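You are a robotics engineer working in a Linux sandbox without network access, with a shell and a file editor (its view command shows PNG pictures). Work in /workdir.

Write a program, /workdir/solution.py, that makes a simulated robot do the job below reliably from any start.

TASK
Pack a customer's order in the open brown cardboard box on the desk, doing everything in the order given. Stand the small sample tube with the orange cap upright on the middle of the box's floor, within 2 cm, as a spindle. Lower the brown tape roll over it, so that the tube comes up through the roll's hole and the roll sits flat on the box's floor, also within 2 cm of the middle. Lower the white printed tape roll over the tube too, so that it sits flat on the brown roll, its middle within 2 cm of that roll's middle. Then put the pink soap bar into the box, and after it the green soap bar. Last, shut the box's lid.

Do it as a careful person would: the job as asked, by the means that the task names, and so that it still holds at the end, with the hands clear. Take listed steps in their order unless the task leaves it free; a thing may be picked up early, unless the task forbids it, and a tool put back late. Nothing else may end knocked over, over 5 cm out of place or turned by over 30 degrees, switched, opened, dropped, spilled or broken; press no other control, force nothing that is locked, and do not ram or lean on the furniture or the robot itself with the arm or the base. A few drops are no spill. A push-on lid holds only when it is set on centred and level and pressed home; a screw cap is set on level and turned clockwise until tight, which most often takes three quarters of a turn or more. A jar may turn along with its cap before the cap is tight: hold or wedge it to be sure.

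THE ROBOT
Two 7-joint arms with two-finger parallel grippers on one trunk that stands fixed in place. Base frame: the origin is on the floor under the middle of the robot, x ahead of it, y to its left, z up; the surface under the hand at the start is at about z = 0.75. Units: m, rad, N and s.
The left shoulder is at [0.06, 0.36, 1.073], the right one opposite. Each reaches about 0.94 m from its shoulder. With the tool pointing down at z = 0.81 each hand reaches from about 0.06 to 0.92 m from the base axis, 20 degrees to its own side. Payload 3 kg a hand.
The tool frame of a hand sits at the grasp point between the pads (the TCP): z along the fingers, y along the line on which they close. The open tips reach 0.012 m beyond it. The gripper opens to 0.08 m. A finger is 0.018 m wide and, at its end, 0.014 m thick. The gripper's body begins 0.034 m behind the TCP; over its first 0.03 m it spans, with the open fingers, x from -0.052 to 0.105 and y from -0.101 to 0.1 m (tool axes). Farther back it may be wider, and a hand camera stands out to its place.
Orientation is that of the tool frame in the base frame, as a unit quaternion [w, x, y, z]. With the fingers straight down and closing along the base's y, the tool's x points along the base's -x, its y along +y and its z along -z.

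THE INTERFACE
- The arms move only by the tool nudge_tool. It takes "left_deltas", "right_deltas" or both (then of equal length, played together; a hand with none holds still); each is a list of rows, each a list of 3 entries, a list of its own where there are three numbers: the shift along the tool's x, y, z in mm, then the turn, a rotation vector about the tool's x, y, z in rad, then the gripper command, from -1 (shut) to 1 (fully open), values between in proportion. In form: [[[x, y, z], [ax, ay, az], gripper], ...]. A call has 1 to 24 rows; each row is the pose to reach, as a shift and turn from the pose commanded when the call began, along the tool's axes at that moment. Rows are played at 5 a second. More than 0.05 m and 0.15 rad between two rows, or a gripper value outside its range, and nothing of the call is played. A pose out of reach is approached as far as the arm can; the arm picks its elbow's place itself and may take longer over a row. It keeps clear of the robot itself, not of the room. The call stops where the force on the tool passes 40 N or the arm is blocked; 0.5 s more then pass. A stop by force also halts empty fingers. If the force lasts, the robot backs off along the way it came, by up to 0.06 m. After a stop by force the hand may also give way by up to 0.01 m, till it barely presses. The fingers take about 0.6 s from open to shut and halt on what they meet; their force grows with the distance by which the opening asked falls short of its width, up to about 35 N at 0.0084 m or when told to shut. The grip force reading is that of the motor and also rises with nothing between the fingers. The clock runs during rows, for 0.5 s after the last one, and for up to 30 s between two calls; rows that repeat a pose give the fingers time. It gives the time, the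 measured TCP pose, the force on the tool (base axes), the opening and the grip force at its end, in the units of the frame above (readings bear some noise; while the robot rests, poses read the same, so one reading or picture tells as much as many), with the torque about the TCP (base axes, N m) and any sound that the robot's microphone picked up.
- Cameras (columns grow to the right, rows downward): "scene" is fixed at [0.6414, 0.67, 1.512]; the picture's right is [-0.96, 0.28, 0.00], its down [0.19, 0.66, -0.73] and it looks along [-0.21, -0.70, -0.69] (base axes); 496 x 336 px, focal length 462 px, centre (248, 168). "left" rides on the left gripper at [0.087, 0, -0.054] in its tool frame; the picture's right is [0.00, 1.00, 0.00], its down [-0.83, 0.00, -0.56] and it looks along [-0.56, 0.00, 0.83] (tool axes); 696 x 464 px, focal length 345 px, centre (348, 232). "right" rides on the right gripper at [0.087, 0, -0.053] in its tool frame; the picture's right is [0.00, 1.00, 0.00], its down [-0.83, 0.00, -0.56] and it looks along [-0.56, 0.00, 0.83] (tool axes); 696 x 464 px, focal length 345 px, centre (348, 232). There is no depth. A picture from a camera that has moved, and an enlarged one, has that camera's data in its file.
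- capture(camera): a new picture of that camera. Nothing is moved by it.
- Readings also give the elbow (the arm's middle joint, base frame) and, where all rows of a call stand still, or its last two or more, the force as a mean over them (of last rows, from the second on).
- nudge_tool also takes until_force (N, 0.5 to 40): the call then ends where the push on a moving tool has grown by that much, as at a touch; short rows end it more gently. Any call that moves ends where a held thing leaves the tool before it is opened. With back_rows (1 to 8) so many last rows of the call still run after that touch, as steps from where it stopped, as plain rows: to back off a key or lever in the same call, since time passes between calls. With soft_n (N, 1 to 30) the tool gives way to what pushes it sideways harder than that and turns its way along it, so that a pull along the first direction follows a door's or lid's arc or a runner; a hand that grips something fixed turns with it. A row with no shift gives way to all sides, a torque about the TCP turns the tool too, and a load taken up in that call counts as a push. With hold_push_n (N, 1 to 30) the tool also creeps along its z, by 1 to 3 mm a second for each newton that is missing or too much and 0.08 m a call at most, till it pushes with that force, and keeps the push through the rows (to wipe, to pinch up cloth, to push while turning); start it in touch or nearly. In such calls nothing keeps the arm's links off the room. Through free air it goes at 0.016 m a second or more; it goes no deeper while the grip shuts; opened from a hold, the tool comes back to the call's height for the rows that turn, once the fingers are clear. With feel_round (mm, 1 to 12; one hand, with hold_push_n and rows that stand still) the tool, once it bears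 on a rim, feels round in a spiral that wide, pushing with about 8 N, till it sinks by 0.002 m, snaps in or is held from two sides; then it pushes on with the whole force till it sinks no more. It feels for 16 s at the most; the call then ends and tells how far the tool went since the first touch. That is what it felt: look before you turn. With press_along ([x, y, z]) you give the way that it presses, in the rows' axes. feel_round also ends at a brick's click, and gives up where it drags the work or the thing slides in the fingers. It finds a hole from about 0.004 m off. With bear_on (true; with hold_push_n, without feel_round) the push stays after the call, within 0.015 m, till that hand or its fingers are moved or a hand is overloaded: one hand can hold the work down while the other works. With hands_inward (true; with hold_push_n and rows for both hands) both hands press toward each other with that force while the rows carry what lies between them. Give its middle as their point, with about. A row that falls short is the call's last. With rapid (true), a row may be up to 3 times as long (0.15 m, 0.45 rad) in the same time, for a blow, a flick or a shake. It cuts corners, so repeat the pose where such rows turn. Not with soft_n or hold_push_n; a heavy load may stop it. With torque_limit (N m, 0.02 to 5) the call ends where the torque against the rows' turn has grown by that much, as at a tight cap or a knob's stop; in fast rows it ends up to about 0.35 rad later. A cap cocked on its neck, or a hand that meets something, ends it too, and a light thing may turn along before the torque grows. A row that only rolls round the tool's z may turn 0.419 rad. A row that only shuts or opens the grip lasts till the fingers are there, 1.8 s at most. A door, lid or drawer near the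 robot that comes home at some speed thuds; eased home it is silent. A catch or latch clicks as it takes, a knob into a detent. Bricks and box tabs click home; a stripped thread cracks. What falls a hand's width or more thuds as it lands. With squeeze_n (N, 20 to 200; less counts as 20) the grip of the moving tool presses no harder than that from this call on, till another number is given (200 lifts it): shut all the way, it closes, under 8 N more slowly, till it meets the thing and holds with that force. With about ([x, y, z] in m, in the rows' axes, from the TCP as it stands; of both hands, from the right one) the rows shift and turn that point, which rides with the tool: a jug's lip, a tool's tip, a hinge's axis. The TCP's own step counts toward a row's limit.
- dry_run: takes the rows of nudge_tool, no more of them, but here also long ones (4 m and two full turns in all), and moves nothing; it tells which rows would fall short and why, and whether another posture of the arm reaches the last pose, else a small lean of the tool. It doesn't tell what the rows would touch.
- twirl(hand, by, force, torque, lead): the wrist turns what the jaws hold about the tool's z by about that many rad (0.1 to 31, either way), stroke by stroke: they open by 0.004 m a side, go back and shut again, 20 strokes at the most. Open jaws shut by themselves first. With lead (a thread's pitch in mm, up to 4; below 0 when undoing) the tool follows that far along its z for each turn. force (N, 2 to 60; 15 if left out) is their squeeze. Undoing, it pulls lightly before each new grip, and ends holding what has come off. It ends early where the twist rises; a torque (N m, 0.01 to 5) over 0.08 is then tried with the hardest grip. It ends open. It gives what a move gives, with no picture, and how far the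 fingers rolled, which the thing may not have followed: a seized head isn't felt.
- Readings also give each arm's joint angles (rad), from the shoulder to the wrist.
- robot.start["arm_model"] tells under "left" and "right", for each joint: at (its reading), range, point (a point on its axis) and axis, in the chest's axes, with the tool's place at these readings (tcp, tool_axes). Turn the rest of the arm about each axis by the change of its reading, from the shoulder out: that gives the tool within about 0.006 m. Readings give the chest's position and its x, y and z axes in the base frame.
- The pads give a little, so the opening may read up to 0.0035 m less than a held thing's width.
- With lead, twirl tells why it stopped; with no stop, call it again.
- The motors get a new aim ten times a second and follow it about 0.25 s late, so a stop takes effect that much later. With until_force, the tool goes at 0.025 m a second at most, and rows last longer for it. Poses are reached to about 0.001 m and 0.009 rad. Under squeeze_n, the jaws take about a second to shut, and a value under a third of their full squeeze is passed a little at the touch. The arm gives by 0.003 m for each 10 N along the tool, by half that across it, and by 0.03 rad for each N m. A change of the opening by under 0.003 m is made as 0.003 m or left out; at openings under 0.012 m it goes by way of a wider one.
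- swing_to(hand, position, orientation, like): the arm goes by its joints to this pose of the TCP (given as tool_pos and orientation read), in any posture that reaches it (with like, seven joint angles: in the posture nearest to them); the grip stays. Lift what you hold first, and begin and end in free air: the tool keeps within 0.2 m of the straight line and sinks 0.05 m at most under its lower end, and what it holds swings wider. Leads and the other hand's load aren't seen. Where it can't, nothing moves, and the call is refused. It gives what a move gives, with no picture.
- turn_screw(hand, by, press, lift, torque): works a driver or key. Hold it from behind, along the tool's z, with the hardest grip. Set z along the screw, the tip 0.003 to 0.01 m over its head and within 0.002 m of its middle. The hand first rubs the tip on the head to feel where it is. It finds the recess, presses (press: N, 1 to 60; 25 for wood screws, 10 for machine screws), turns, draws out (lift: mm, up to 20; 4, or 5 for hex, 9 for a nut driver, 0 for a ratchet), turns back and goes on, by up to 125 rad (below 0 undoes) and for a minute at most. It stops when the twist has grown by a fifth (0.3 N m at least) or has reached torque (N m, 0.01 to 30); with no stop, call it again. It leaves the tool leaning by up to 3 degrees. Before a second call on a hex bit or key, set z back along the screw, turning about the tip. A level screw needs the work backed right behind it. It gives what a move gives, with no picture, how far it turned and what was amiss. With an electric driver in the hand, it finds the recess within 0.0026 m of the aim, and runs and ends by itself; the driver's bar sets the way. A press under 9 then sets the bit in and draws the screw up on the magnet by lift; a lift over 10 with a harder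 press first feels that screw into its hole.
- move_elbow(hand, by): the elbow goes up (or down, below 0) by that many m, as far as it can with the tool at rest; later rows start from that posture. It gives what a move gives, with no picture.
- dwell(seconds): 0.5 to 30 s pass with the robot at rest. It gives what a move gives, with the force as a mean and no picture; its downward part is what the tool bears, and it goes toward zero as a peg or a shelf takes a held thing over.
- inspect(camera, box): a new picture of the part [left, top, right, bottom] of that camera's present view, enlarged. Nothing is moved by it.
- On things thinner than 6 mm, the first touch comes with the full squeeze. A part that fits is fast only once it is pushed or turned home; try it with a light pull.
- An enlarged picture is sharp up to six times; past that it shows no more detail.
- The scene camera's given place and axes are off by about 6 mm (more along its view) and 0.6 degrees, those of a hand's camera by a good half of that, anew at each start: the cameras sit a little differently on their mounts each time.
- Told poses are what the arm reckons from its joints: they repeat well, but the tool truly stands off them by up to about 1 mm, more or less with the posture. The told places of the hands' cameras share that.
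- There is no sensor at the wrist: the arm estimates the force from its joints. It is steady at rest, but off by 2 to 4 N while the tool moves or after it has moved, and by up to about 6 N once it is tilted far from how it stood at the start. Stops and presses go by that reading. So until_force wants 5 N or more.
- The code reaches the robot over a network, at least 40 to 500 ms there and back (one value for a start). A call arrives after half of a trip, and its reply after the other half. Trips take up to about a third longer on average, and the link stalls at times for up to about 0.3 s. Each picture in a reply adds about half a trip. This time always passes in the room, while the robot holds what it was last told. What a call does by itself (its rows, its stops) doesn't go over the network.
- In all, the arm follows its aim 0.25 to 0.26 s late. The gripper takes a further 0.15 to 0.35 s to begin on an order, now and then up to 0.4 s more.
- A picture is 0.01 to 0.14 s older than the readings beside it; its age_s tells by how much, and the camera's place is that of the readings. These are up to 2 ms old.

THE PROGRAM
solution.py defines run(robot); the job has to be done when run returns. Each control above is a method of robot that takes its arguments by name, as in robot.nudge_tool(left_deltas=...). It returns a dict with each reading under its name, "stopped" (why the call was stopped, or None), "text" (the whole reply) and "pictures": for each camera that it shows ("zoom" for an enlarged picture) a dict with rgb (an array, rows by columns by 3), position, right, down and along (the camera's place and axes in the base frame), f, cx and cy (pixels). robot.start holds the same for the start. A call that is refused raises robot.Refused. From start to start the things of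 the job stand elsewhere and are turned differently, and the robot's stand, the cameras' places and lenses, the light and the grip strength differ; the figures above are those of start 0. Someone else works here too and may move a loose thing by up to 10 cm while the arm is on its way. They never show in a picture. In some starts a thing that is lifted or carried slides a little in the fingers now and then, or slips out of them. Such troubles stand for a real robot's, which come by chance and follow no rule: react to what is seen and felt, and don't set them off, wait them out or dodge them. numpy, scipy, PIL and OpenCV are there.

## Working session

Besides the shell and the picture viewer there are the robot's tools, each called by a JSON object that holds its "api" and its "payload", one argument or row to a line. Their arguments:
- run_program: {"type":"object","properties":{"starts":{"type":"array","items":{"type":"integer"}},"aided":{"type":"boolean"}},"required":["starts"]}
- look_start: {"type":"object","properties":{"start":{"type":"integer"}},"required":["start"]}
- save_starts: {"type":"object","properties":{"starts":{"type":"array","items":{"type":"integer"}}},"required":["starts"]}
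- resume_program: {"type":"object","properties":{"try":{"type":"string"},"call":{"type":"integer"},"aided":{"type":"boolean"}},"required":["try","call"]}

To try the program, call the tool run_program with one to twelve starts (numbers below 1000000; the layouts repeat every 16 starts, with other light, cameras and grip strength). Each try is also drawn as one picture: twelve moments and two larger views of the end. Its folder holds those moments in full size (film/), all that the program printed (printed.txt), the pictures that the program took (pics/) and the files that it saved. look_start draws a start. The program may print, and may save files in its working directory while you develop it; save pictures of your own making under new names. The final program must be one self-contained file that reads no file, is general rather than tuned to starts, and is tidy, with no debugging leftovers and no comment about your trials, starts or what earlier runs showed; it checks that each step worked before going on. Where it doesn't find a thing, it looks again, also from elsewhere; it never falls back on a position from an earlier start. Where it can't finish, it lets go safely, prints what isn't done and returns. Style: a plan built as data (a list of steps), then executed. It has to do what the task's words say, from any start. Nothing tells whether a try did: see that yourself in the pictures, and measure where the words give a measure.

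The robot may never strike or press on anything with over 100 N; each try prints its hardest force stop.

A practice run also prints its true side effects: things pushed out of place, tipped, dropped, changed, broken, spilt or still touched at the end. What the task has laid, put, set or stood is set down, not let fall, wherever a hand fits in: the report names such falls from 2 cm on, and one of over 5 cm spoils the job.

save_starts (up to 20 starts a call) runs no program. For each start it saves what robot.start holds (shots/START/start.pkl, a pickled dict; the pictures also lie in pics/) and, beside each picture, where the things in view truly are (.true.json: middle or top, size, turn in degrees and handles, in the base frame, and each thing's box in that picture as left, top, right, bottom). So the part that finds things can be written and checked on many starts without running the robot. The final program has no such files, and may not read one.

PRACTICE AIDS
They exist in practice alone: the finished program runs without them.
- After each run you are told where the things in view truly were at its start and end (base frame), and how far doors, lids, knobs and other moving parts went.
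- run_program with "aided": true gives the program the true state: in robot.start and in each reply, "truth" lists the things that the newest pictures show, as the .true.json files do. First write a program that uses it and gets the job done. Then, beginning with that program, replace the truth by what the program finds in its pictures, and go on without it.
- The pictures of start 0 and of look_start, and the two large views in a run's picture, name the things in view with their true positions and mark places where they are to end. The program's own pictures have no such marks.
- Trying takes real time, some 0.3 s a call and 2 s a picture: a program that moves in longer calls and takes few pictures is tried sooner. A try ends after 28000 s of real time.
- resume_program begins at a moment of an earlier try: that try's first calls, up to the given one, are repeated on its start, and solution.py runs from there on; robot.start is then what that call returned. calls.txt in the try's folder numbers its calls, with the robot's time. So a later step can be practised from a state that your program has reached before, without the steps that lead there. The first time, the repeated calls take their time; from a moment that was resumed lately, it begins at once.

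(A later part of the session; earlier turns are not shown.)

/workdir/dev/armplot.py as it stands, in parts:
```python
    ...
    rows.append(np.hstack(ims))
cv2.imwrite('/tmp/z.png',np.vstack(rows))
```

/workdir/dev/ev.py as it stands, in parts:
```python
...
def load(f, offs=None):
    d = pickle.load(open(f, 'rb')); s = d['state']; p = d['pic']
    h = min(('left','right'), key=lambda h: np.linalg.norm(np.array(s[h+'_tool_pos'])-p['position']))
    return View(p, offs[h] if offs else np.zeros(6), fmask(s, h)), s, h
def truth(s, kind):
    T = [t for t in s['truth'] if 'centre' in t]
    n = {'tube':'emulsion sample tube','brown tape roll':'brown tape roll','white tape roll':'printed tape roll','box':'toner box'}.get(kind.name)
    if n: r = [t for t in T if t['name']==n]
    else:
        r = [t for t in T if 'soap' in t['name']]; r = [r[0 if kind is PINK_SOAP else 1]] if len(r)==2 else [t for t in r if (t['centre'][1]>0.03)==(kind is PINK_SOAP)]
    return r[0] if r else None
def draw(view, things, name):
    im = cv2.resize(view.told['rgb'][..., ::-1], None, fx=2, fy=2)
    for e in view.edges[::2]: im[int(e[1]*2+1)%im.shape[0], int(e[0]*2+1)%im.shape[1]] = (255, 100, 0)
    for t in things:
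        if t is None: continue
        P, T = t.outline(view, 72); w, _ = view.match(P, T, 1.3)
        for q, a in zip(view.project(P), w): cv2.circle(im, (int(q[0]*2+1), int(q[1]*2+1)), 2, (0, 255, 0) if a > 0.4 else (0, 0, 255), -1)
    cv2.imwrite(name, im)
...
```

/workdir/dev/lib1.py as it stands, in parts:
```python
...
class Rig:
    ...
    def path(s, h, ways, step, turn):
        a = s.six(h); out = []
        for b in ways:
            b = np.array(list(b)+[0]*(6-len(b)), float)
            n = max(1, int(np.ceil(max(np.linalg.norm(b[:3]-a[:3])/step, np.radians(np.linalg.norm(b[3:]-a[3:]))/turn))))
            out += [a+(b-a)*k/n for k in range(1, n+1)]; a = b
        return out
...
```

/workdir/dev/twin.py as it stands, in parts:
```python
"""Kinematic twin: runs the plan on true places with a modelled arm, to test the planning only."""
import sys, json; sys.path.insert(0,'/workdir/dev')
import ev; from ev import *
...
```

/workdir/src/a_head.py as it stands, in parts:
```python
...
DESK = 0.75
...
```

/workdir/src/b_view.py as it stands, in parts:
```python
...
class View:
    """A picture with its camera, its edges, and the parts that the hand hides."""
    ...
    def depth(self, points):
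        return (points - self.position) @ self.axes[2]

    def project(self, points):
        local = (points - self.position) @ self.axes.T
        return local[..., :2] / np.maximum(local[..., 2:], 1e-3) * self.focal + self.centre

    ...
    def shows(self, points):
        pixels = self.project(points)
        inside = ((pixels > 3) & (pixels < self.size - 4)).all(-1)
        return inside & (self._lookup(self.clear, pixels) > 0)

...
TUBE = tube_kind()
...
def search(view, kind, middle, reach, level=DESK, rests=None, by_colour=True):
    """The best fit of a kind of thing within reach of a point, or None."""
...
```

View /workdir/runs/017_start57/film.png

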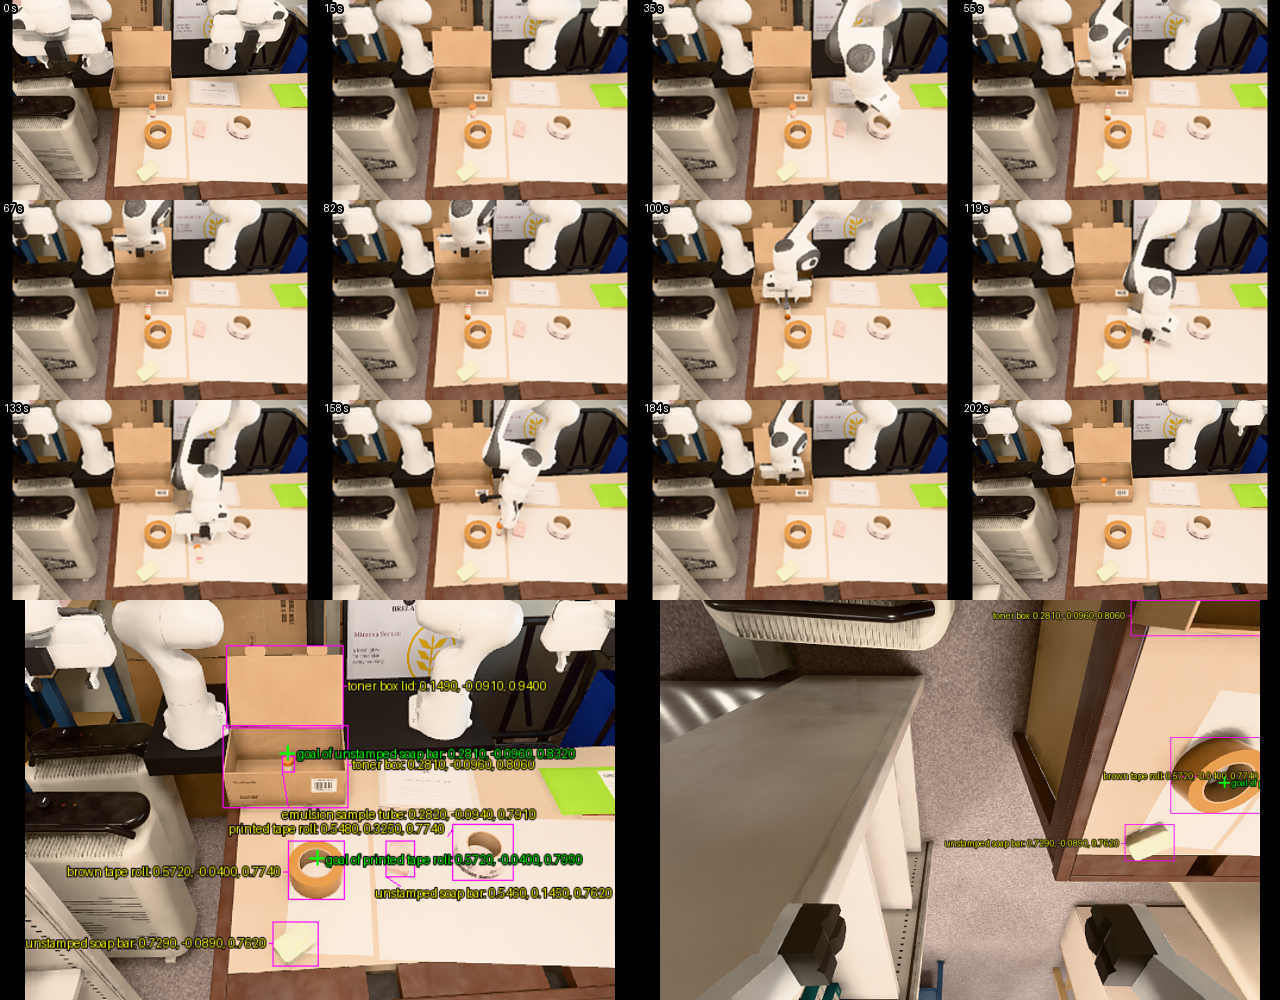

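```bash
cd /workdir; for s in 58 59 60 63; do echo == $s; grep -v "r=0.008\|r=0.420" runs/017_start$s/log.txt | sed -n '/Dropping/,$p' | grep "tube\|Trouble" | cut -c1-170 | head -60; done; cat > /tmp/d.py <<'E'
import sys; sys.path.insert(0,'/workdir/dev')
from ev import *
ims=[]
for d in sorted(glob.glob('/workdir/runs/017_start*')):
    for f in sorted(glob.glob(d+'/v*.pkl')):
        p = pickle.load(open(f,'rb')); t = truth(p, TUBE)
        if not t or t['tilt'] < 45: continue
        v = View(p['pic'], p['offset'], p['hidden']); c = np.array(t['centre'])
        if not v.shows(c[None])[0] or v.depth(c) > 0.36 or (d.endswith('62') and f[-7:-4] > '008'): continue
        fit = search(v, TUBE, c, 0.04, DESK, ['lying'])
        draw(v, [fit], '/tmp/y.png'); im = cv2.imread('/tmp/y.png'); q = (v.project(c)*2).astype(int); r = int(0.06*v.focal/v.depth(c)*2)
        im = cv2.copyMakeBorder(im, r, r, r, r, 0)[q[1]:q[1]+2*r, q[0]:q[0]+2*r]; im = cv2.resize(im, (256, 256), interpolation=cv2.INTER_AREA)
        cv2.putText(im, f"{d[-2:]} {f[-8:-4]} {fit.score if fit else 0:.2f}", (3, 15), 0, 0.5, (0,0,255), 1); ims.append(im)
while len(ims) % 5: ims.append(ims[0]*0)
cv2.imwrite('/tmp/z.png', np.vstack([np.hstack(ims[i:i+5]) for i in range(0, len(ims), 5)]))
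E
python3 /tmp/d.py
```

```text
== 58
Dropping the tube at row 5 of 20
Trouble with 'stand the tube on the middle of the box's floor': the tube slipped out of the fingers.
    v5 tube upr r=0.140 s=0.22 [ 0.205 -0.021] yaw 0 err [-233.   -61.2] z [0.744, 0.785] tilt 89
    v6 tube upr r=0.140 s=0.24 [ 0.231 -0.226] yaw 0 err [-207.2 -266.4] z [0.744, 0.785] tilt 89
    v7 tube lyi r=0.250 s=0.60 [0.436 0.069] yaw 95 err [-2.4 29.1] z [0.744, 0.785] tilt 89
  [74] way tube left grip [0.436 0.066 0.768] 95/42 -> [0.553 0.055 0.813] -180/-48 cpu 0.4
    v8 tube lyi r=0.110 s=0.54 [0.434 0.069] yaw 96 err [-3.5 28.7] z [0.744, 0.785] tilt 89
  [83] way tube left grip [0.435 0.065 0.768] 96/42 -> [0.553 0.053 0.813] 150/-48 cpu 0.5
  [117] way tube left grip [0.55  0.055 0.815] -88/15 -> [ 0.289 -0.098  0.819] 2/15 cpu 0.3
    v9 tube upr r=0.110 s=0.78 [0.55  0.056] yaw 0 err [ 0.5 -0.9] z [0.75, 0.825] tilt 0
  [122] way tube left grip [0.55  0.056 0.815] -88/15 -> [ 0.289 -0.098  0.819] 2/15 cpu 0.3
    v11 tube upr r=0.140 s=0.84 [ 0.289 -0.098] yaw 0 err [-0.   0.4] z [0.754, 0.829] tilt 0
Done: stand the tube on the middle of the box's floor.
== 59
Dropping the tube at row 5 of 20
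Trouble with 'stand the tube on the middle of the box's floor': the tube slipped out of the fingers.
    v5 tube upr r=0.140 s=0.26 [ 0.372 -0.168] yaw 0 err [-118.3 -139.5] z [0.748, 0.828] tilt 39
    v6 tube upr r=0.140 s=0.24 [ 0.232 -0.   ] yaw 0 err [-257.7   28.6] z [0.748, 0.828] tilt 39
    v7 tube upr r=0.250 s=0.38 [ 0.497 -0.043] yaw 0 err [  6.6 -14. ] z [0.748, 0.828] tilt 39
    v8 tube upr r=0.250 s=0.31 [0.487 0.015] yaw 0 err [-3.4 44.4] z [0.748, 0.828] tilt 39
    v9 tube upr r=0.250 s=0.39 [ 0.51  -0.046] yaw 0 err [ 19.5 -17. ] z [0.748, 0.828] tilt 39
    v10 tube upr r=0.250 s=0.54 [ 0.503 -0.048] yaw 0 err [ 12.7 -19.4] z [0.748, 0.828] tilt 39
  [82] way tube left grip [ 0.503 -0.048  0.815] 47/15 -> [ 0.289 -0.099  0.819] 2/15 cpu 0.3
    v11 tube upr r=0.110 s=0.44 [ 0.499 -0.047] yaw 0 err [  9.1 -18.2] z [0.748, 0.828] tilt 39
  [91] way tube left grip [ 0.499 -0.047  0.815] 47/15 -> [ 0.289 -0.099  0.819] 2/15 cpu 0.2
    v13 tube upr r=0.140 s=0.80 [ 0.302 -0.078] yaw 0 err [ 1.2 -1.1] z [0.754, 0.829] tilt 0
    v14 tube upr r=0.140 s=0.80 [ 0.302 -0.078] yaw 0 err [ 1.1 -1.1] z [0.754, 0.829] tilt 0
  [130] way tube left grip [ 0.302 -0.078  0.819] -163/15 -> [ 0.289 -0.099  0.819] 2/15 cpu 0.1
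    v15 tube upr r=0.110 s=0.75 [ 0.302 -0.077] yaw 0 err [ 0.6 -0.2] z [0.754, 0.829] tilt 0
  [141] way tube left grip [ 0.302 -0.077  0.819] -163/15 -> [ 0.289 -0.099  0.819] 2/15 cpu 0.1
    v17 tube upr r=0.140 s=0.85 [ 0.291 -0.099] yaw 0 err [ 0.5 -0.8] z [0.754, 0.829] tilt 0
Done: stand the tube on the middle of the box's floor.
== 60
Dropping the tube at row 7 of 19
Trouble with 'stand the tube on the middle of the box's floor': the tube slipped out of the fingers.
    v5 tube upr r=0.140 s=0.24 [ 0.368 -0.113] yaw 0 err [-121.6  -87.2] z [0.746, 0.783] tilt 89
    v6 tube upr r=0.140 s=0.27 [ 0.369 -0.122] yaw 0 err [-121.3  -96.2] z [0.746, 0.783] tilt 89
    v7 tube lyi r=0.250 s=0.45 [ 0.517 -0.031] yaw 354 err [26.8 -4.6] z [0.746, 0.783] tilt 89
  [69] way tube left grip [ 0.495 -0.028  0.773] 167/15 -> [0.626 0.117 0.773] -60/15 cpu 1.9
    v8 tube lyi r=0.110 s=0.53 [ 0.522 -0.03 ] yaw -7 err [31.8 -4.2] z [0.746, 0.783] tilt 89
  [84] way tube left grip [ 0.5   -0.028  0.773] 152/15 -> [0.626 0.117 0.773] -60/15 cpu 3.2
    v9 tube lyi r=0.110 s=0.56 [ 0.518 -0.03 ] yaw 353 err [28.5 -3.8] z [0.746, 0.783] tilt 89
  [97] way tube left grip [ 0.496 -0.027  0.773] 167/15 -> [0.626 0.117 0.773] -60/15 cpu 2.2
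    v10 tube lyi r=0.110 s=0.54 [ 0.519 -0.03 ] yaw 353 err [28.7 -3.9] z [0.746, 0.783] tilt 89
  [99] way tube left grip [ 0.497 -0.027  0.773] 167/15 -> [0.626 0.117 0.773] -60/15 cpu 2.9
  [128] way tube left grip [0.626 0.117 0.773] -58/15 -> [0.616 0.052 0.773] -90/15 cpu 3.7
    v11 tube lyi r=0.110 s=0.52 [0.612 0.144] yaw 119 err [-17.3  32.5] z [0.745, 0.782] tilt 89
  [134] way tube left grip [0.622 0.124 0.773] -58/15 -> [0.616 0.052 0.773] -90/15 cpu 3.7
  [160] way tube left grip [0.616 0.07  0.768] -90/-15 -> [ 0.545 -0.007  0.813] 60/75 cpu 0.6
    v12 tube lyi r=0.110 s=0.44 [0.616 0.076] yaw 90 err [-0.1 40.7] z [0.746, 0.782] tilt 89
  [163] way tube left grip [0.616 0.072 0.768] -90/-15 -> [ 0.545 -0.007  0.813] 60/75 cpu 0.5
  [191] way tube left grip [ 0.543 -0.01   0.815] -58/15 -> [ 0.288 -0.098  0.819] 2/15 cpu 0.2
    v13 tube upr r=0.110 s=0.70 [ 0.543 -0.012] yaw 0 err [ 0.2 -0.3] z [0.75, 0.825] tilt 0
  [196] way tube left grip [ 0.543 -0.012  0.815] -58/15 -> [ 0.288 -0.098  0.819] 2/15 cpu 0.1
    v15 tube upr r=0.140 s=0.88 [ 0.287 -0.097] yaw 0 err [-0.8  0.6] z [0.754, 0.829] tilt 0
Done: stand the tube on the middle of the box's floor.
== 63
Dropping the tube at row 2 of 20
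Trouble with 'stand the tube on the middle of the box's floor': the tube slipped out of the fingers.
    v5 tube upr r=0.140 s=0.24 [ 0.371 -0.178] yaw 0 err [-205.9 -105.6] z [0.75, 0.825] tilt 0
    v6 tube upr r=0.140 s=0.26 [0.232 0.005] yaw 0 err [-345.3   76.5] z [0.75, 0.825] tilt 0
    v7 tube upr r=0.250 s=0.70 [ 0.578 -0.073] yaw 0 err [ 0.9 -1.3] z [0.75, 0.825] tilt 0
  [76] way tube left grip [ 0.578 -0.073  0.815] 32/15 -> [ 0.288 -0.099  0.819] 2/15 cpu 0.3
    v8 tube upr r=0.110 s=0.69 [ 0.578 -0.073] yaw 0 err [ 0.5 -0.8] z [0.75, 0.825] tilt 0
  [82] way tube left grip [ 0.578 -0.073  0.815] 32/15 -> [ 0.288 -0.099  0.819] 2/15 cpu 0.3
    v10 tube upr r=0.140 s=0.89 [ 0.288 -0.099] yaw 0 err [-0.1 -0.8] z [0.754, 0.829] tilt 0
Done: stand the tube on the middle of the box's floor.
```

View /tmp/z.png

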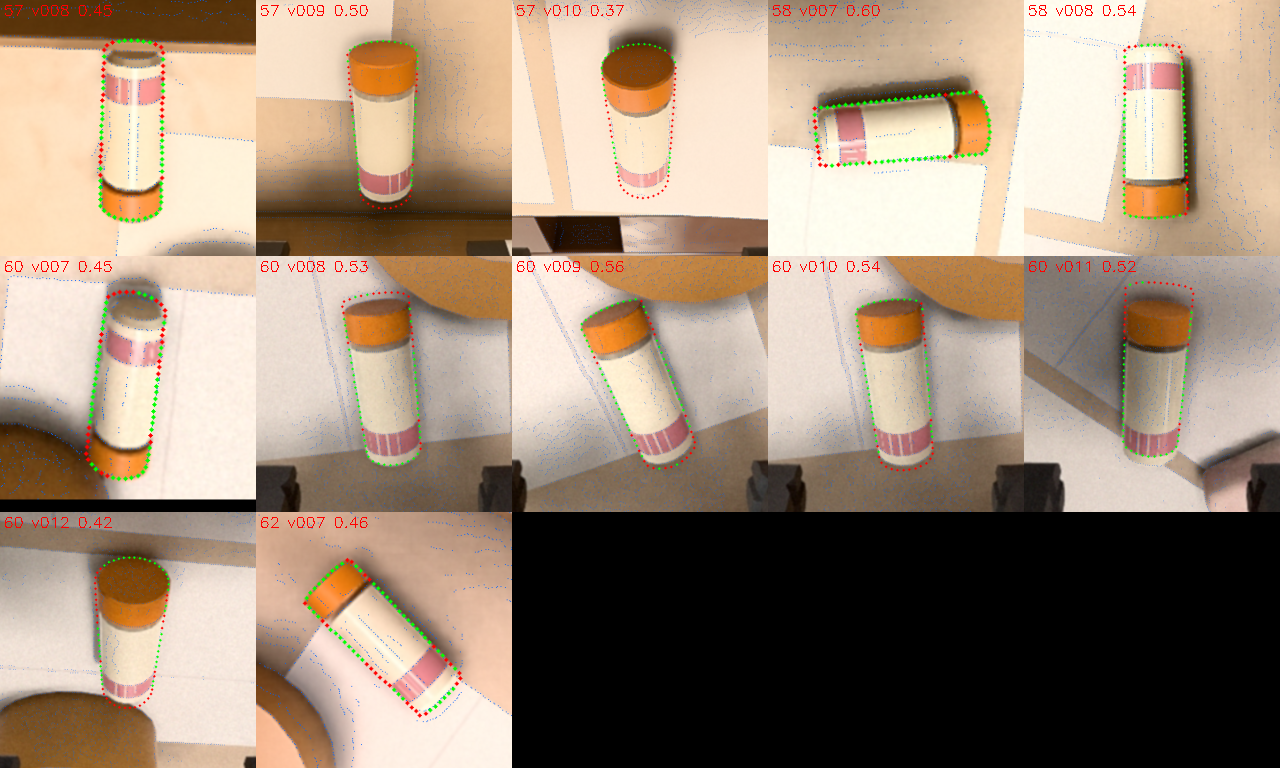

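```bash
cd /workdir && cat build.sh && wc -l src/*.py && cat src/a_head.py src/b_view.py
```

```text
#!/bin/bash
cd /workdir; cat src/*.py > solution.py
[ "$1" = dev ] && cat dev/wrap.py >> solution.py
[ -n "$2" ] && { echo "$2"; cat dev/inject.py; } >> solution.py
python3 -m pyflakes solution.py 2>/dev/null | head; python3 -c "import ast;ast.parse(open('solution.py').read())"; wc -l solution.py
   92 src/a_head.py
  361 src/b_view.py
  313 src/c_hand.py
  337 src/d_job.py
  178 src/e_plan.py
 1281 total
"""Pack an order: tube, two tape rolls over it, two soap bars, then shut the lid.

Things are found by fitting their outlines to the edges in the hand cameras' pictures.
The rolls are held from inside their holes, so that the hand stays over the middle of the
box. The hand does not fit down beside the rolls, so each soap bar is first stood on its
end and then lowered by its top. Lengths are in m, angles in degrees.
"""
from dataclasses import dataclass, replace
from itertools import combinations_with_replacement

import cv2
import numpy as np
from scipy.ndimage import maximum_filter1d
from scipy.optimize import least_squares
from scipy.spatial import cKDTree
from scipy.spatial.transform import Rotation

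DESK = 0.75
BOX_HALF = np.array([0.085, 0.142])  # across the box (x, away from the hinge) and along it
BOX_HEIGHT = 0.113
CARD = 0.004
FLOOR = DESK + CARD
RIM = DESK + BOX_HEIGHT
LID_OPEN = 120.0
LID_LENGTH = 0.17
TAB_LENGTH = 0.02
TUBE_RADIUS, TUBE_LENGTH, CAP_LENGTH = 0.0145, 0.075, 0.017
ROLL_RADIUS, CORE_RADIUS, HOLE_RADIUS, ROLL_HEIGHT = 0.058, 0.038, 0.0353, 0.048
SOAP_HALF = np.array([0.038, 0.026, 0.012])
WIDE_OPEN = 0.08
DESK_AREA = np.array([[0.15, -0.24], [0.85, 0.65]])
UP = np.array([0.0, 0.0, 1.0])


# ---------------------------------------------------------------- geometry

def turn(axis, angle):
    cos, sin = np.cos(np.radians(angle)), np.sin(np.radians(angle))
    return np.roll([[1.0, 0.0, 0.0], [0.0, cos, -sin], [0.0, sin, cos]], "xyz".index(axis), (0, 1))


def heading(yaw):
    return np.array([np.cos(np.radians(yaw)), np.sin(np.radians(yaw)), 0.0])


def bearing(vector):
    return np.degrees(np.arctan2(vector[1], vector[0]))


def wrap(angle, middle=0.0):
    return (angle - middle + 180.0) % 360.0 - 180.0 + middle


def apart(a, b):
    """Level distance between two points."""
    return float(np.linalg.norm(np.asarray(a)[:2] - np.asarray(b)[:2]))


def circle(radius, z, count=24):
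    angles = np.linspace(0, 2 * np.pi, count, endpoint=False)
    return np.c_[radius * np.cos(angles), radius * np.sin(angles), np.full(count, z)]


def rectangle(half, z):
    return np.array([[sx * half[0], sy * half[1], z] for sx, sy in ((1, 1), (-1, 1), (-1, -1), (1, -1))])


def rounded_bar(half, corner=0.007, bevel=0.003):
    points = []
    for z, inset in ((half[2], bevel), (half[2] - bevel, 0.0)):
        for middle in rectangle(half[:2] - corner, 0.0):
            points += [middle + circle(corner - inset, side * z, 12) for side in (1, -1)]
    return np.vstack(points)


def block(low, high, step=0.006):
    """Points on the faces of a block."""
    ticks = [np.linspace(a, b, int(np.ceil((b - a) / step)) + 1) for a, b in zip(low, high)]
    points = np.stack(np.meshgrid(*ticks, indexing="ij"), -1).reshape(-1, 3)
    return points[(np.isclose(points, low) | np.isclose(points, high)).any(1)]


def along_loop(corners, measure, count):
    """Evenly spread points and tangents on a closed line; measure gives its corners' spacing."""
    lengths = np.linalg.norm(np.roll(measure, -1, 0) - measure, axis=1) + 1e-9
    starts = np.r_[0.0, np.cumsum(lengths)]
    at = (np.arange(count) + 0.5) / count * starts[-1]
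    side = np.searchsorted(starts, at) - 1
    chord = (np.roll(corners, -1, 0) - corners)[side]
    points = corners[side] + chord * ((at - starts[side]) / lengths[side])[:, None]
    return points, chord / (np.linalg.norm(chord, axis=1, keepdims=True) + 1e-12)


# ---------------------------------------------------------------- pictures

class View:
    """A picture with its camera, its edges, and the parts that the hand hides."""

    def __init__(self, picture, offset=None, hidden=()):
        self.told = picture
        self.focal = picture["f"]
        self.centre = np.array([picture["cx"], picture["cy"]]) - 0.5
        self.mount(np.zeros(6) if offset is None else offset)
        logs = np.log(picture["rgb"].astype(np.float32) + 10.0)
        red, green, blue = logs[..., 0], logs[..., 1], logs[..., 2]
        self.size = np.array(red.shape[::-1])
        # Desk, paper and card all lie on a line from grey to brown. Warmth runs along that
        # line; tint runs across it, from green to pink.
        self.warmth = cv2.GaussianBlur(red - blue, (0, 0), 2.0)
        self.tint = cv2.GaussianBlur(red - green - 0.75 * (green - blue), (0, 0), 2.5)
        self.light = cv2.GaussianBlur(logs.max(2), (0, 0), 2.0)
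        self.light -= np.percentile(self.light, 65)
        self.clear = np.ones(red.shape, np.uint8)
        for points in hidden:
            pixels = self.project(points[self.depth(points) > 0.02]).astype(np.int32)
            cv2.fillConvexPoly(self.clear, cv2.convexHull(pixels), 0)
        self.clear = cv2.erode(self.clear, np.ones((25, 25), np.uint8))
        self._find_edges([cv2.GaussianBlur(logs.mean(2), (0, 0), 0.9), 1.5 * self.warmth, 3.0 * self.tint])

    def mount(self, offset):
        """Correct the told camera by a shift and a turn along its own axes."""
        axes = np.array([self.told[key] for key in ("right", "down", "along")], float)
        self.position = np.asarray(self.told["position"]) + offset[:3] @ axes
        self.axes = Rotation.from_rotvec(offset[3:]).as_matrix().T @ axes

    def _find_edges(self, layers):
        slopes = [(cv2.Scharr(layer, cv2.CV_32F, 1, 0) / 32, cv2.Scharr(layer, cv2.CV_32F, 0, 1) / 32)
                  for layer in layers]
        cos2 = sum(gx * gx - gy * gy for gx, gy in slopes)
        sin2 = sum(2 * gx * gy for gx, gy in slopes)
        cos2, sin2 = cv2.GaussianBlur(cos2, (0, 0), 0.7), cv2.GaussianBlur(sin2, (0, 0), 0.7)
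        strength = np.sqrt(np.hypot(cos2, sin2))
        angle = 0.5 * np.arctan2(sin2, cos2)
        nx, ny = np.cos(angle), np.sin(angle)
        rows, columns = np.indices(strength.shape, dtype=np.float32)
        before, after = (cv2.remap(strength, columns + s * nx, rows + s * ny, cv2.INTER_LINEAR,
                                   borderMode=cv2.BORDER_REPLICATE) for s in (-1, 1))
        least = max(0.004, 2.0 * float(np.percentile(strength, 35)))
        ridge = (strength > before) & (strength >= after) & (strength > least) & (self.clear > 0)
        before, peak, after = before[ridge], strength[ridge], after[ridge]
        shift = 0.5 * (before - after) / (before - 2 * peak + after)
        self.normals = np.c_[nx[ridge], ny[ridge]]
        self.edges = np.c_[columns[ridge], rows[ridge]] + shift[:, None] * self.normals
        self.weights = np.r_[np.clip(peak / (2.0 * least), 0, 1), 0.0]
        self._trees = {}

    def depth(self, points):
        return (points - self.position) @ self.axes[2]

    def project(self, points):
        local = (points - self.position) @ self.axes.T
        return local[..., :2] / np.maximum(local[..., 2:], 1e-3) * self.focal + self.centre

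    def _lookup(self, layer, pixels):
        index = np.clip(np.rint(pixels), 0, self.size - 1).astype(int)
        return layer[index[..., 1], index[..., 0]]

    def sample(self, layer, points):
        return self._lookup(layer, self.project(points))

    def shows(self, points):
        pixels = self.project(points)
        inside = ((pixels > 3) & (pixels < self.size - 4)).all(-1)
        return inside & (self._lookup(self.clear, pixels) > 0)

    def covers(self, hull, points, margin):
        """Which of the points lie behind a convex thing, or within margin pixels of its outline."""
        outline = cv2.convexHull(self.project(hull).astype(np.float32))
        return np.array([cv2.pointPolygonTest(outline, pixel, True) > -margin
                         for pixel in self.project(points).tolist()], bool)

    def match(self, points, tangents, slack):
        """For each point of an outline: how well an edge bears it out (0 to 1), and which edge.

        slack is the miss, in pixels, that still counts; the edge's direction counts too."""
        slack = 1.3 ** np.rint(np.log(slack) / np.log(1.3))

        def keys(pixels, normals):
            nx, ny = normals[..., 0], normals[..., 1]
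            return np.concatenate([pixels / slack, 1.6 * np.stack([nx * nx - ny * ny, 2 * nx * ny], -1)], -1)

        if slack not in self._trees:
            self._trees[slack] = cKDTree(keys(self.edges, self.normals), balanced_tree=False)
        pixels = self.project(points)
        way = self.project(points + 1e-3 * tangents) - pixels
        way /= np.linalg.norm(way, axis=-1, keepdims=True) + 1e-9
        miss, index = self._trees[slack].query(keys(pixels, way[..., ::-1] * [1, -1]), distance_upper_bound=2.5)
        return np.exp(-0.5 * miss ** 2) * self.weights[index] * self.shows(points), index

    def support(self, points, tangents, slack):
        """The share of an outline that edges bear out; an outline mostly unseen scores low."""
        seen = np.maximum(self.shows(points).sum(-1), 0.5 * points.shape[-2])
        return self.match(points, tangents, slack)[0].sum(-1) / seen

    def misses(self, points, index):
        return ((self.project(points) - self.edges[index]) * self.normals[index]).sum(-1)


# ---------------------------------------------------------------- things

def around(view, layer, places, radius, count=8):
    return view.sample(layer, places[:, None] + circle(radius, 0.0, count))


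def any_colour(view, places):
    return np.ones(len(places), bool)


def is_cap(view, places):
    """Whether places are warm, not dark, and unlike their surroundings; glare may pale the orange."""
    contrast = 0.0
    for layer, weight in ((view.warmth, 1.0), (view.light, 1.0), (view.tint, 3.0)):
        nearby = around(view, layer, places, 0.024, 12)
        contrast += weight * np.abs(nearby - view.sample(layer, places)[:, None])
    warm = around(view, view.warmth, places, 0.005, 4).min(1) > 0.3
    return warm & (np.median(contrast, axis=1) > 0.12) & (view.sample(view.light, places) > -0.6)


def is_brown_ring(view, places):
    return np.median(around(view, view.warmth, places, 0.048, 12), axis=1) > 0.34


def is_pastel(view, places, least_tint):
    """How well places pass for soap: bright, and pinker (or greener, below 0) than their surroundings."""
    tint = around(view, view.tint, places, 0.008).mean(1) - np.median(around(view, view.tint, places, 0.06, 16), 1)
    light = around(view, view.light, places, 0.008).min(1)
    return (tint / least_tint > 1) * (light > -0.6) * np.minimum(1.0, 1.1 + light)


@dataclass(frozen=True, eq=False)
class Kind:
    """What a thing looks like, in its own frame."""
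    name: str
    hull: np.ndarray  # points whose convex hull is the thing
    loops: tuple  # sharp edges that show from above
    rests: dict  # how it may rest: name -> (turn, yaws to try)
    colour: object  # (view, points on its top) -> how well the colour fits there, 0 to 1
    slack: float = 0.004  # coarseness of the search
    least_score: float = 0.42


def tube_kind():
    top, foot = CAP_LENGTH / 2, CAP_LENGTH / 2 - TUBE_LENGTH
    hull = np.vstack([circle(TUBE_RADIUS, top), circle(TUBE_RADIUS, -top), circle(TUBE_RADIUS - 0.001, foot)])
    rests = {"upright": (np.eye(3), [0]), "lying": (turn("y", 90), range(0, 360, 6))}
    return Kind("tube", hull, (circle(TUBE_RADIUS - 0.0003, top),), rests, is_cap)


def roll_kind(name, colour):
    top = ROLL_HEIGHT / 2
    hull = np.vstack([circle(ROLL_RADIUS, top), circle(ROLL_RADIUS, -top)])
    loops = tuple(circle(radius, top, 48) for radius in (ROLL_RADIUS - 0.0003, CORE_RADIUS, HOLE_RADIUS))
    return Kind(name, hull, loops, {"upright": (np.eye(3), [0])}, colour)


def soap_kind(name, colour):
    yaws = range(0, 180, 9)
    rests = {"lying": (np.eye(3), yaws), "on edge": (turn("x", 90), yaws), "upright": (turn("y", -90), yaws)}
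    return Kind(name, rounded_bar(SOAP_HALF), (), rests, colour)


TUBE = tube_kind()
BROWN_ROLL = roll_kind("brown tape roll", is_brown_ring)
WHITE_ROLL = roll_kind("white tape roll", lambda view, places: ~is_brown_ring(view, places))
PINK_SOAP = soap_kind("pink soap bar", lambda view, places: is_pastel(view, places, 0.015))
GREEN_SOAP = soap_kind("green soap bar", lambda view, places: is_pastel(view, places, -0.035))
BOX = Kind("box", np.vstack([rectangle(BOX_HALF, 0.0), rectangle(BOX_HALF, BOX_HEIGHT)]),
           (rectangle(BOX_HALF, BOX_HEIGHT), rectangle(BOX_HALF - CARD, BOX_HEIGHT), rectangle(BOX_HALF - CARD, CARD)),
           {"upright": (np.eye(3), range(-30, 31, 3))},
           any_colour, slack=0.007, least_score=0.36)
ROLLS, SOAPS = (BROWN_ROLL, WHITE_ROLL), (PINK_SOAP, GREEN_SOAP)
GOODS = (TUBE, *ROLLS, *SOAPS)


@dataclass(frozen=True, eq=False)
class Thing:
    """A thing at rest on a level surface."""
    kind: Kind
    rest: str
    xy: np.ndarray
    yaw: float
    level: float = DESK
    score: float = 0.0

    @property
    def axes(self):
        return turn("z", self.yaw) @ self.kind.rests[self.rest][0]

    @property
    def position(self):
        return np.r_[self.xy, self.level - (self.kind.hull @ self.kind.rests[self.rest][0][2]).min()]

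    @property
    def hull(self):
        return self.kind.hull @ self.axes.T + self.position

    @property
    def top(self):
        return self.hull[:, 2].max()

    @property
    def middle(self):
        return self.hull[:, :2].mean(0)

    def turned(self, by):
        """The same thing, turned about its middle."""
        other = replace(self, yaw=self.yaw + by)
        return replace(other, xy=self.xy + self.middle - other.middle)

    def solids(self):
        """Convex pieces that make up the thing; the box has four walls and an open lid."""
        if self.kind is not BOX:
            return [self.hull]
        outer, inner = (loop @ self.axes.T + self.position for loop in BOX.loops[:2])
        walls = [np.array([outer[i - 1], outer[i], inner[i - 1], inner[i]]) for i in range(4)]
        radii = np.linspace(0.0, LID_LENGTH + TAB_LENGTH, 25)
        return walls + [np.array([lid_point(self, LID_OPEN, radius, side * BOX_HALF[1]) for radius in pair
                                  for side in (1, -1)]) for pair in zip(radii, radii[1:])]

    def local(self, x, y, z):
        """The point at height z that lies x along the thing's heading and y to the left of it."""
        return np.r_[self.xy, z] + x * heading(self.yaw) + y * heading(self.yaw + 90)

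    def outline(self, view, count):
        """Points and tangents of the edges that the thing shows to a camera."""
        axes, position = self.axes, self.position
        lines = []
        if axes[2, 2] > 0.9:
            for loop in self.kind.loops:
                loop = loop @ axes.T + position
                lines.append(along_loop(loop, loop, count))
        if self.kind is not BOX:
            hull = self.kind.hull @ axes.T + position
            pixels = view.project(hull).astype(np.float32)
            ring = cv2.convexHull(pixels, returnPoints=False)[:, 0]
            lines.append(along_loop(hull[ring], pixels[ring], count))
        return tuple(np.vstack(part) for part in zip(*lines))


def lid_point(box, angle, radius, along, behind=0.0):
    """A point of the lid when it is open by angle, or one behind its outer face."""
    out, _, up = turn("y", -angle) @ [radius, 0.0, behind]
    return box.local(out - BOX_HALF[0], along, RIM + up)


def pixel_size(view, thing):
    return max(view.depth(np.r_[thing.xy, thing.top]), 0.05) / view.focal


def refine(view, thing, rises=False, play=0.8):
    """Slide and turn a thing until its outline lies on the picture's edges, and score it.

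    With rises, its height is fitted too. play scales how far off it may be at first."""
    fine = max(1.2, 0.0007 / pixel_size(view, thing))
    turns = len(thing.kind.rests[thing.rest][1]) > 1
    for slack in np.geomspace(max(play * thing.kind.slack / pixel_size(view, thing), fine), fine, 9):
        points, tangents = thing.outline(view, 72)
        weights, index = view.match(points, tangents, slack)
        used = weights > 0.05
        if used.sum() < 12:
            return replace(thing, score=0.0)
        points, index, root = points[used], index[used], np.sqrt(weights[used])
        misses = view.misses(points, index)
        ways = (heading(0), heading(90), UP * rises, np.cross(UP, points - thing.position) * 10.0 * turns)
        slopes = np.stack([view.misses(points + 1e-4 * way, index) - misses for way in ways], 1)
        slopes *= root[:, None] / 1e-4
        step = np.linalg.solve(slopes.T @ slopes + 1e5 * np.eye(4), -slopes.T @ (misses * root))
        thing = replace(thing, xy=thing.xy + step[:2], level=thing.level + step[2],
                        yaw=thing.yaw + np.degrees(10.0 * step[3]))
    points, tangents = thing.outline(view, 72)
    score = view.support(points, tangents, fine)
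    if turns and thing.kind is not BOX:  # plain shapes must be borne out all round
        parts = np.where(view.shows(points), view.match(points, tangents, fine)[0], 0.25)
        score = np.sort(sum(np.roll(parts, shift) for shift in range(12)) / 12)[:48].mean()
    return replace(thing, score=float(score))


def likeness(view, thing):
    """How well the colours fit a thing in its place; a lying tube also shows its pale label."""
    top = np.r_[thing.xy, thing.top]
    if thing.kind is TUBE and thing.rest == "lying":
        cap, label = view.sample(view.warmth, np.array([top, top - 0.03 * heading(thing.yaw)]))
        if label > 0.7 * cap:
            return 0.0
    return thing.kind.colour(view, top[None])[0]


def search(view, kind, middle, reach, level=DESK, rests=None, by_colour=True):
    """The best fit of a kind of thing within reach of a point, or None."""
    step = 1.3 * kind.slack
    ticks = np.arange(-round(reach / step), round(reach / step) + 1) * step
    cells = np.stack(np.meshgrid(ticks, ticks), -1).reshape(-1, 2)
    cells = cells[np.linalg.norm(cells, axis=1) <= reach] + np.asarray(middle)[:2]
    cells = cells[((cells > DESK_AREA[0]) & (cells < DESK_AREA[1])).all(1)]
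    fits = []
    for rest in rests or kind.rests:
        top = Thing(kind, rest, np.zeros(2), 0.0, level).top
        places = np.c_[cells, np.full(len(cells), top)]
        places = places[view.shows(places) | (kind is BOX)]
        if by_colour and len(places):
            places = places[kind.colour(view, places) > 0]
        places = places[:, :2]
        tiles, member = np.unique(np.floor(places / (8 * step)), axis=0, return_inverse=True)
        guesses = []
        for tile in range(len(tiles)):
            group = places[member.ravel() == tile]
            shifts = np.c_[group - group.mean(0), np.zeros(len(group))]
            for yaw in kind.rests[rest][1]:
                thing = Thing(kind, rest, group.mean(0), yaw, level)
                points, tangents = thing.outline(view, 24)
                scores = view.support(points + shifts[:, None], tangents, kind.slack / pixel_size(view, thing))
                guesses += [replace(thing, xy=group[i], score=scores[i]) for i in np.argsort(-scores)[:2]]
        fits += [refine(view, guess) for guess in sorted(guesses, key=lambda guess: -guess.score)[:10]]
    if kind is BOX and fits:  # the rim's inner and outer edges are easily taken for each other
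        best = max(fits, key=lambda fit: fit.score)
        fits += [refine(view, replace(best, xy=best.xy + CARD * heading(yaw)[:2]), play=0.2) for yaw in (0, 90, 180, 270)]
    if by_colour:
        fits = [replace(fit, score=fit.score * likeness(view, fit)) for fit in fits]
    return max(fits, key=lambda fit: fit.score, default=None)


# Straight edges of one finger in the tool frame, in mm; y counts from the pad's face.
FINGER_EDGES = np.array([
    [(7.3, 12.9, 10.5), (6.5, 1.0, 10.8)], [(8.9, 9.3, 8.0), (9.0, 9.4, -5.8)],
    [(8.7, 14.4, 7.9), (8.7, 14.6, -5.8)], [(7.8, 8.0, -6.3), (-8.9, 8.3, -6.0)],
    [(-9.0, 8.4, -5.7), (-8.8, 0.4, -5.6)], [(-9.1, 0.4, -5.7), (-9.1, 0.3, 0.7)],
    [(9.0, 15.7, -6.2), (10.4, 22.3, -18.3)]]) / 1000


def calibrate(picture, tcp, axes):
    """How a hand's camera truly sits, from where it shows the open fingers; None if it doesn't."""
    view = View(picture)
    starts, chords = FINGER_EDGES[:, 0] + [0, WIDE_OPEN / 2, 0], FINGER_EDGES[:, 1] - FINGER_EDGES[:, 0]
    points = np.vstack([starts + share * chords for share in np.linspace(0.1, 0.9, 12)])
    tangents = np.tile(chords / np.linalg.norm(chords, axis=1, keepdims=True), (12, 1))
    points, tangents = (np.r_[part, part * [1, -1, 1]] @ axes.T for part in (points, tangents))
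    points += tcp
    ticks = np.arange(-9, 10) * 0.001
    shifts = np.stack(np.meshgrid(ticks, ticks, ticks), -1).reshape(-1, 3)
    shifts = shifts[np.linalg.norm(shifts, axis=1) < 0.0095] * [1, 1, 1.7]
    scores = view.support(points[::3] - (shifts @ view.axes)[:, None], tangents[::3], 3.0)
    offset = np.r_[shifts[scores.argmax()], 0.0, 0.0, 0.0]
    spread = np.r_[0.002, 0.002, [0.0045] * 4]

    def misses(values, used, index):
        view.mount(values)
        return np.r_[4.0 * values / spread, view.misses(points[used], index[used])]

    for slack in (3.0, 2.0, 1.5, 1.2):
        view.mount(offset)
        weights, index = view.match(points, tangents, slack)
        offset = least_squares(misses, offset, x_scale=spread, loss="soft_l1", args=(weights > 0.2, index)).x
    return offset if view.support(points, tangents, 1.2) > 0.6 else None
```

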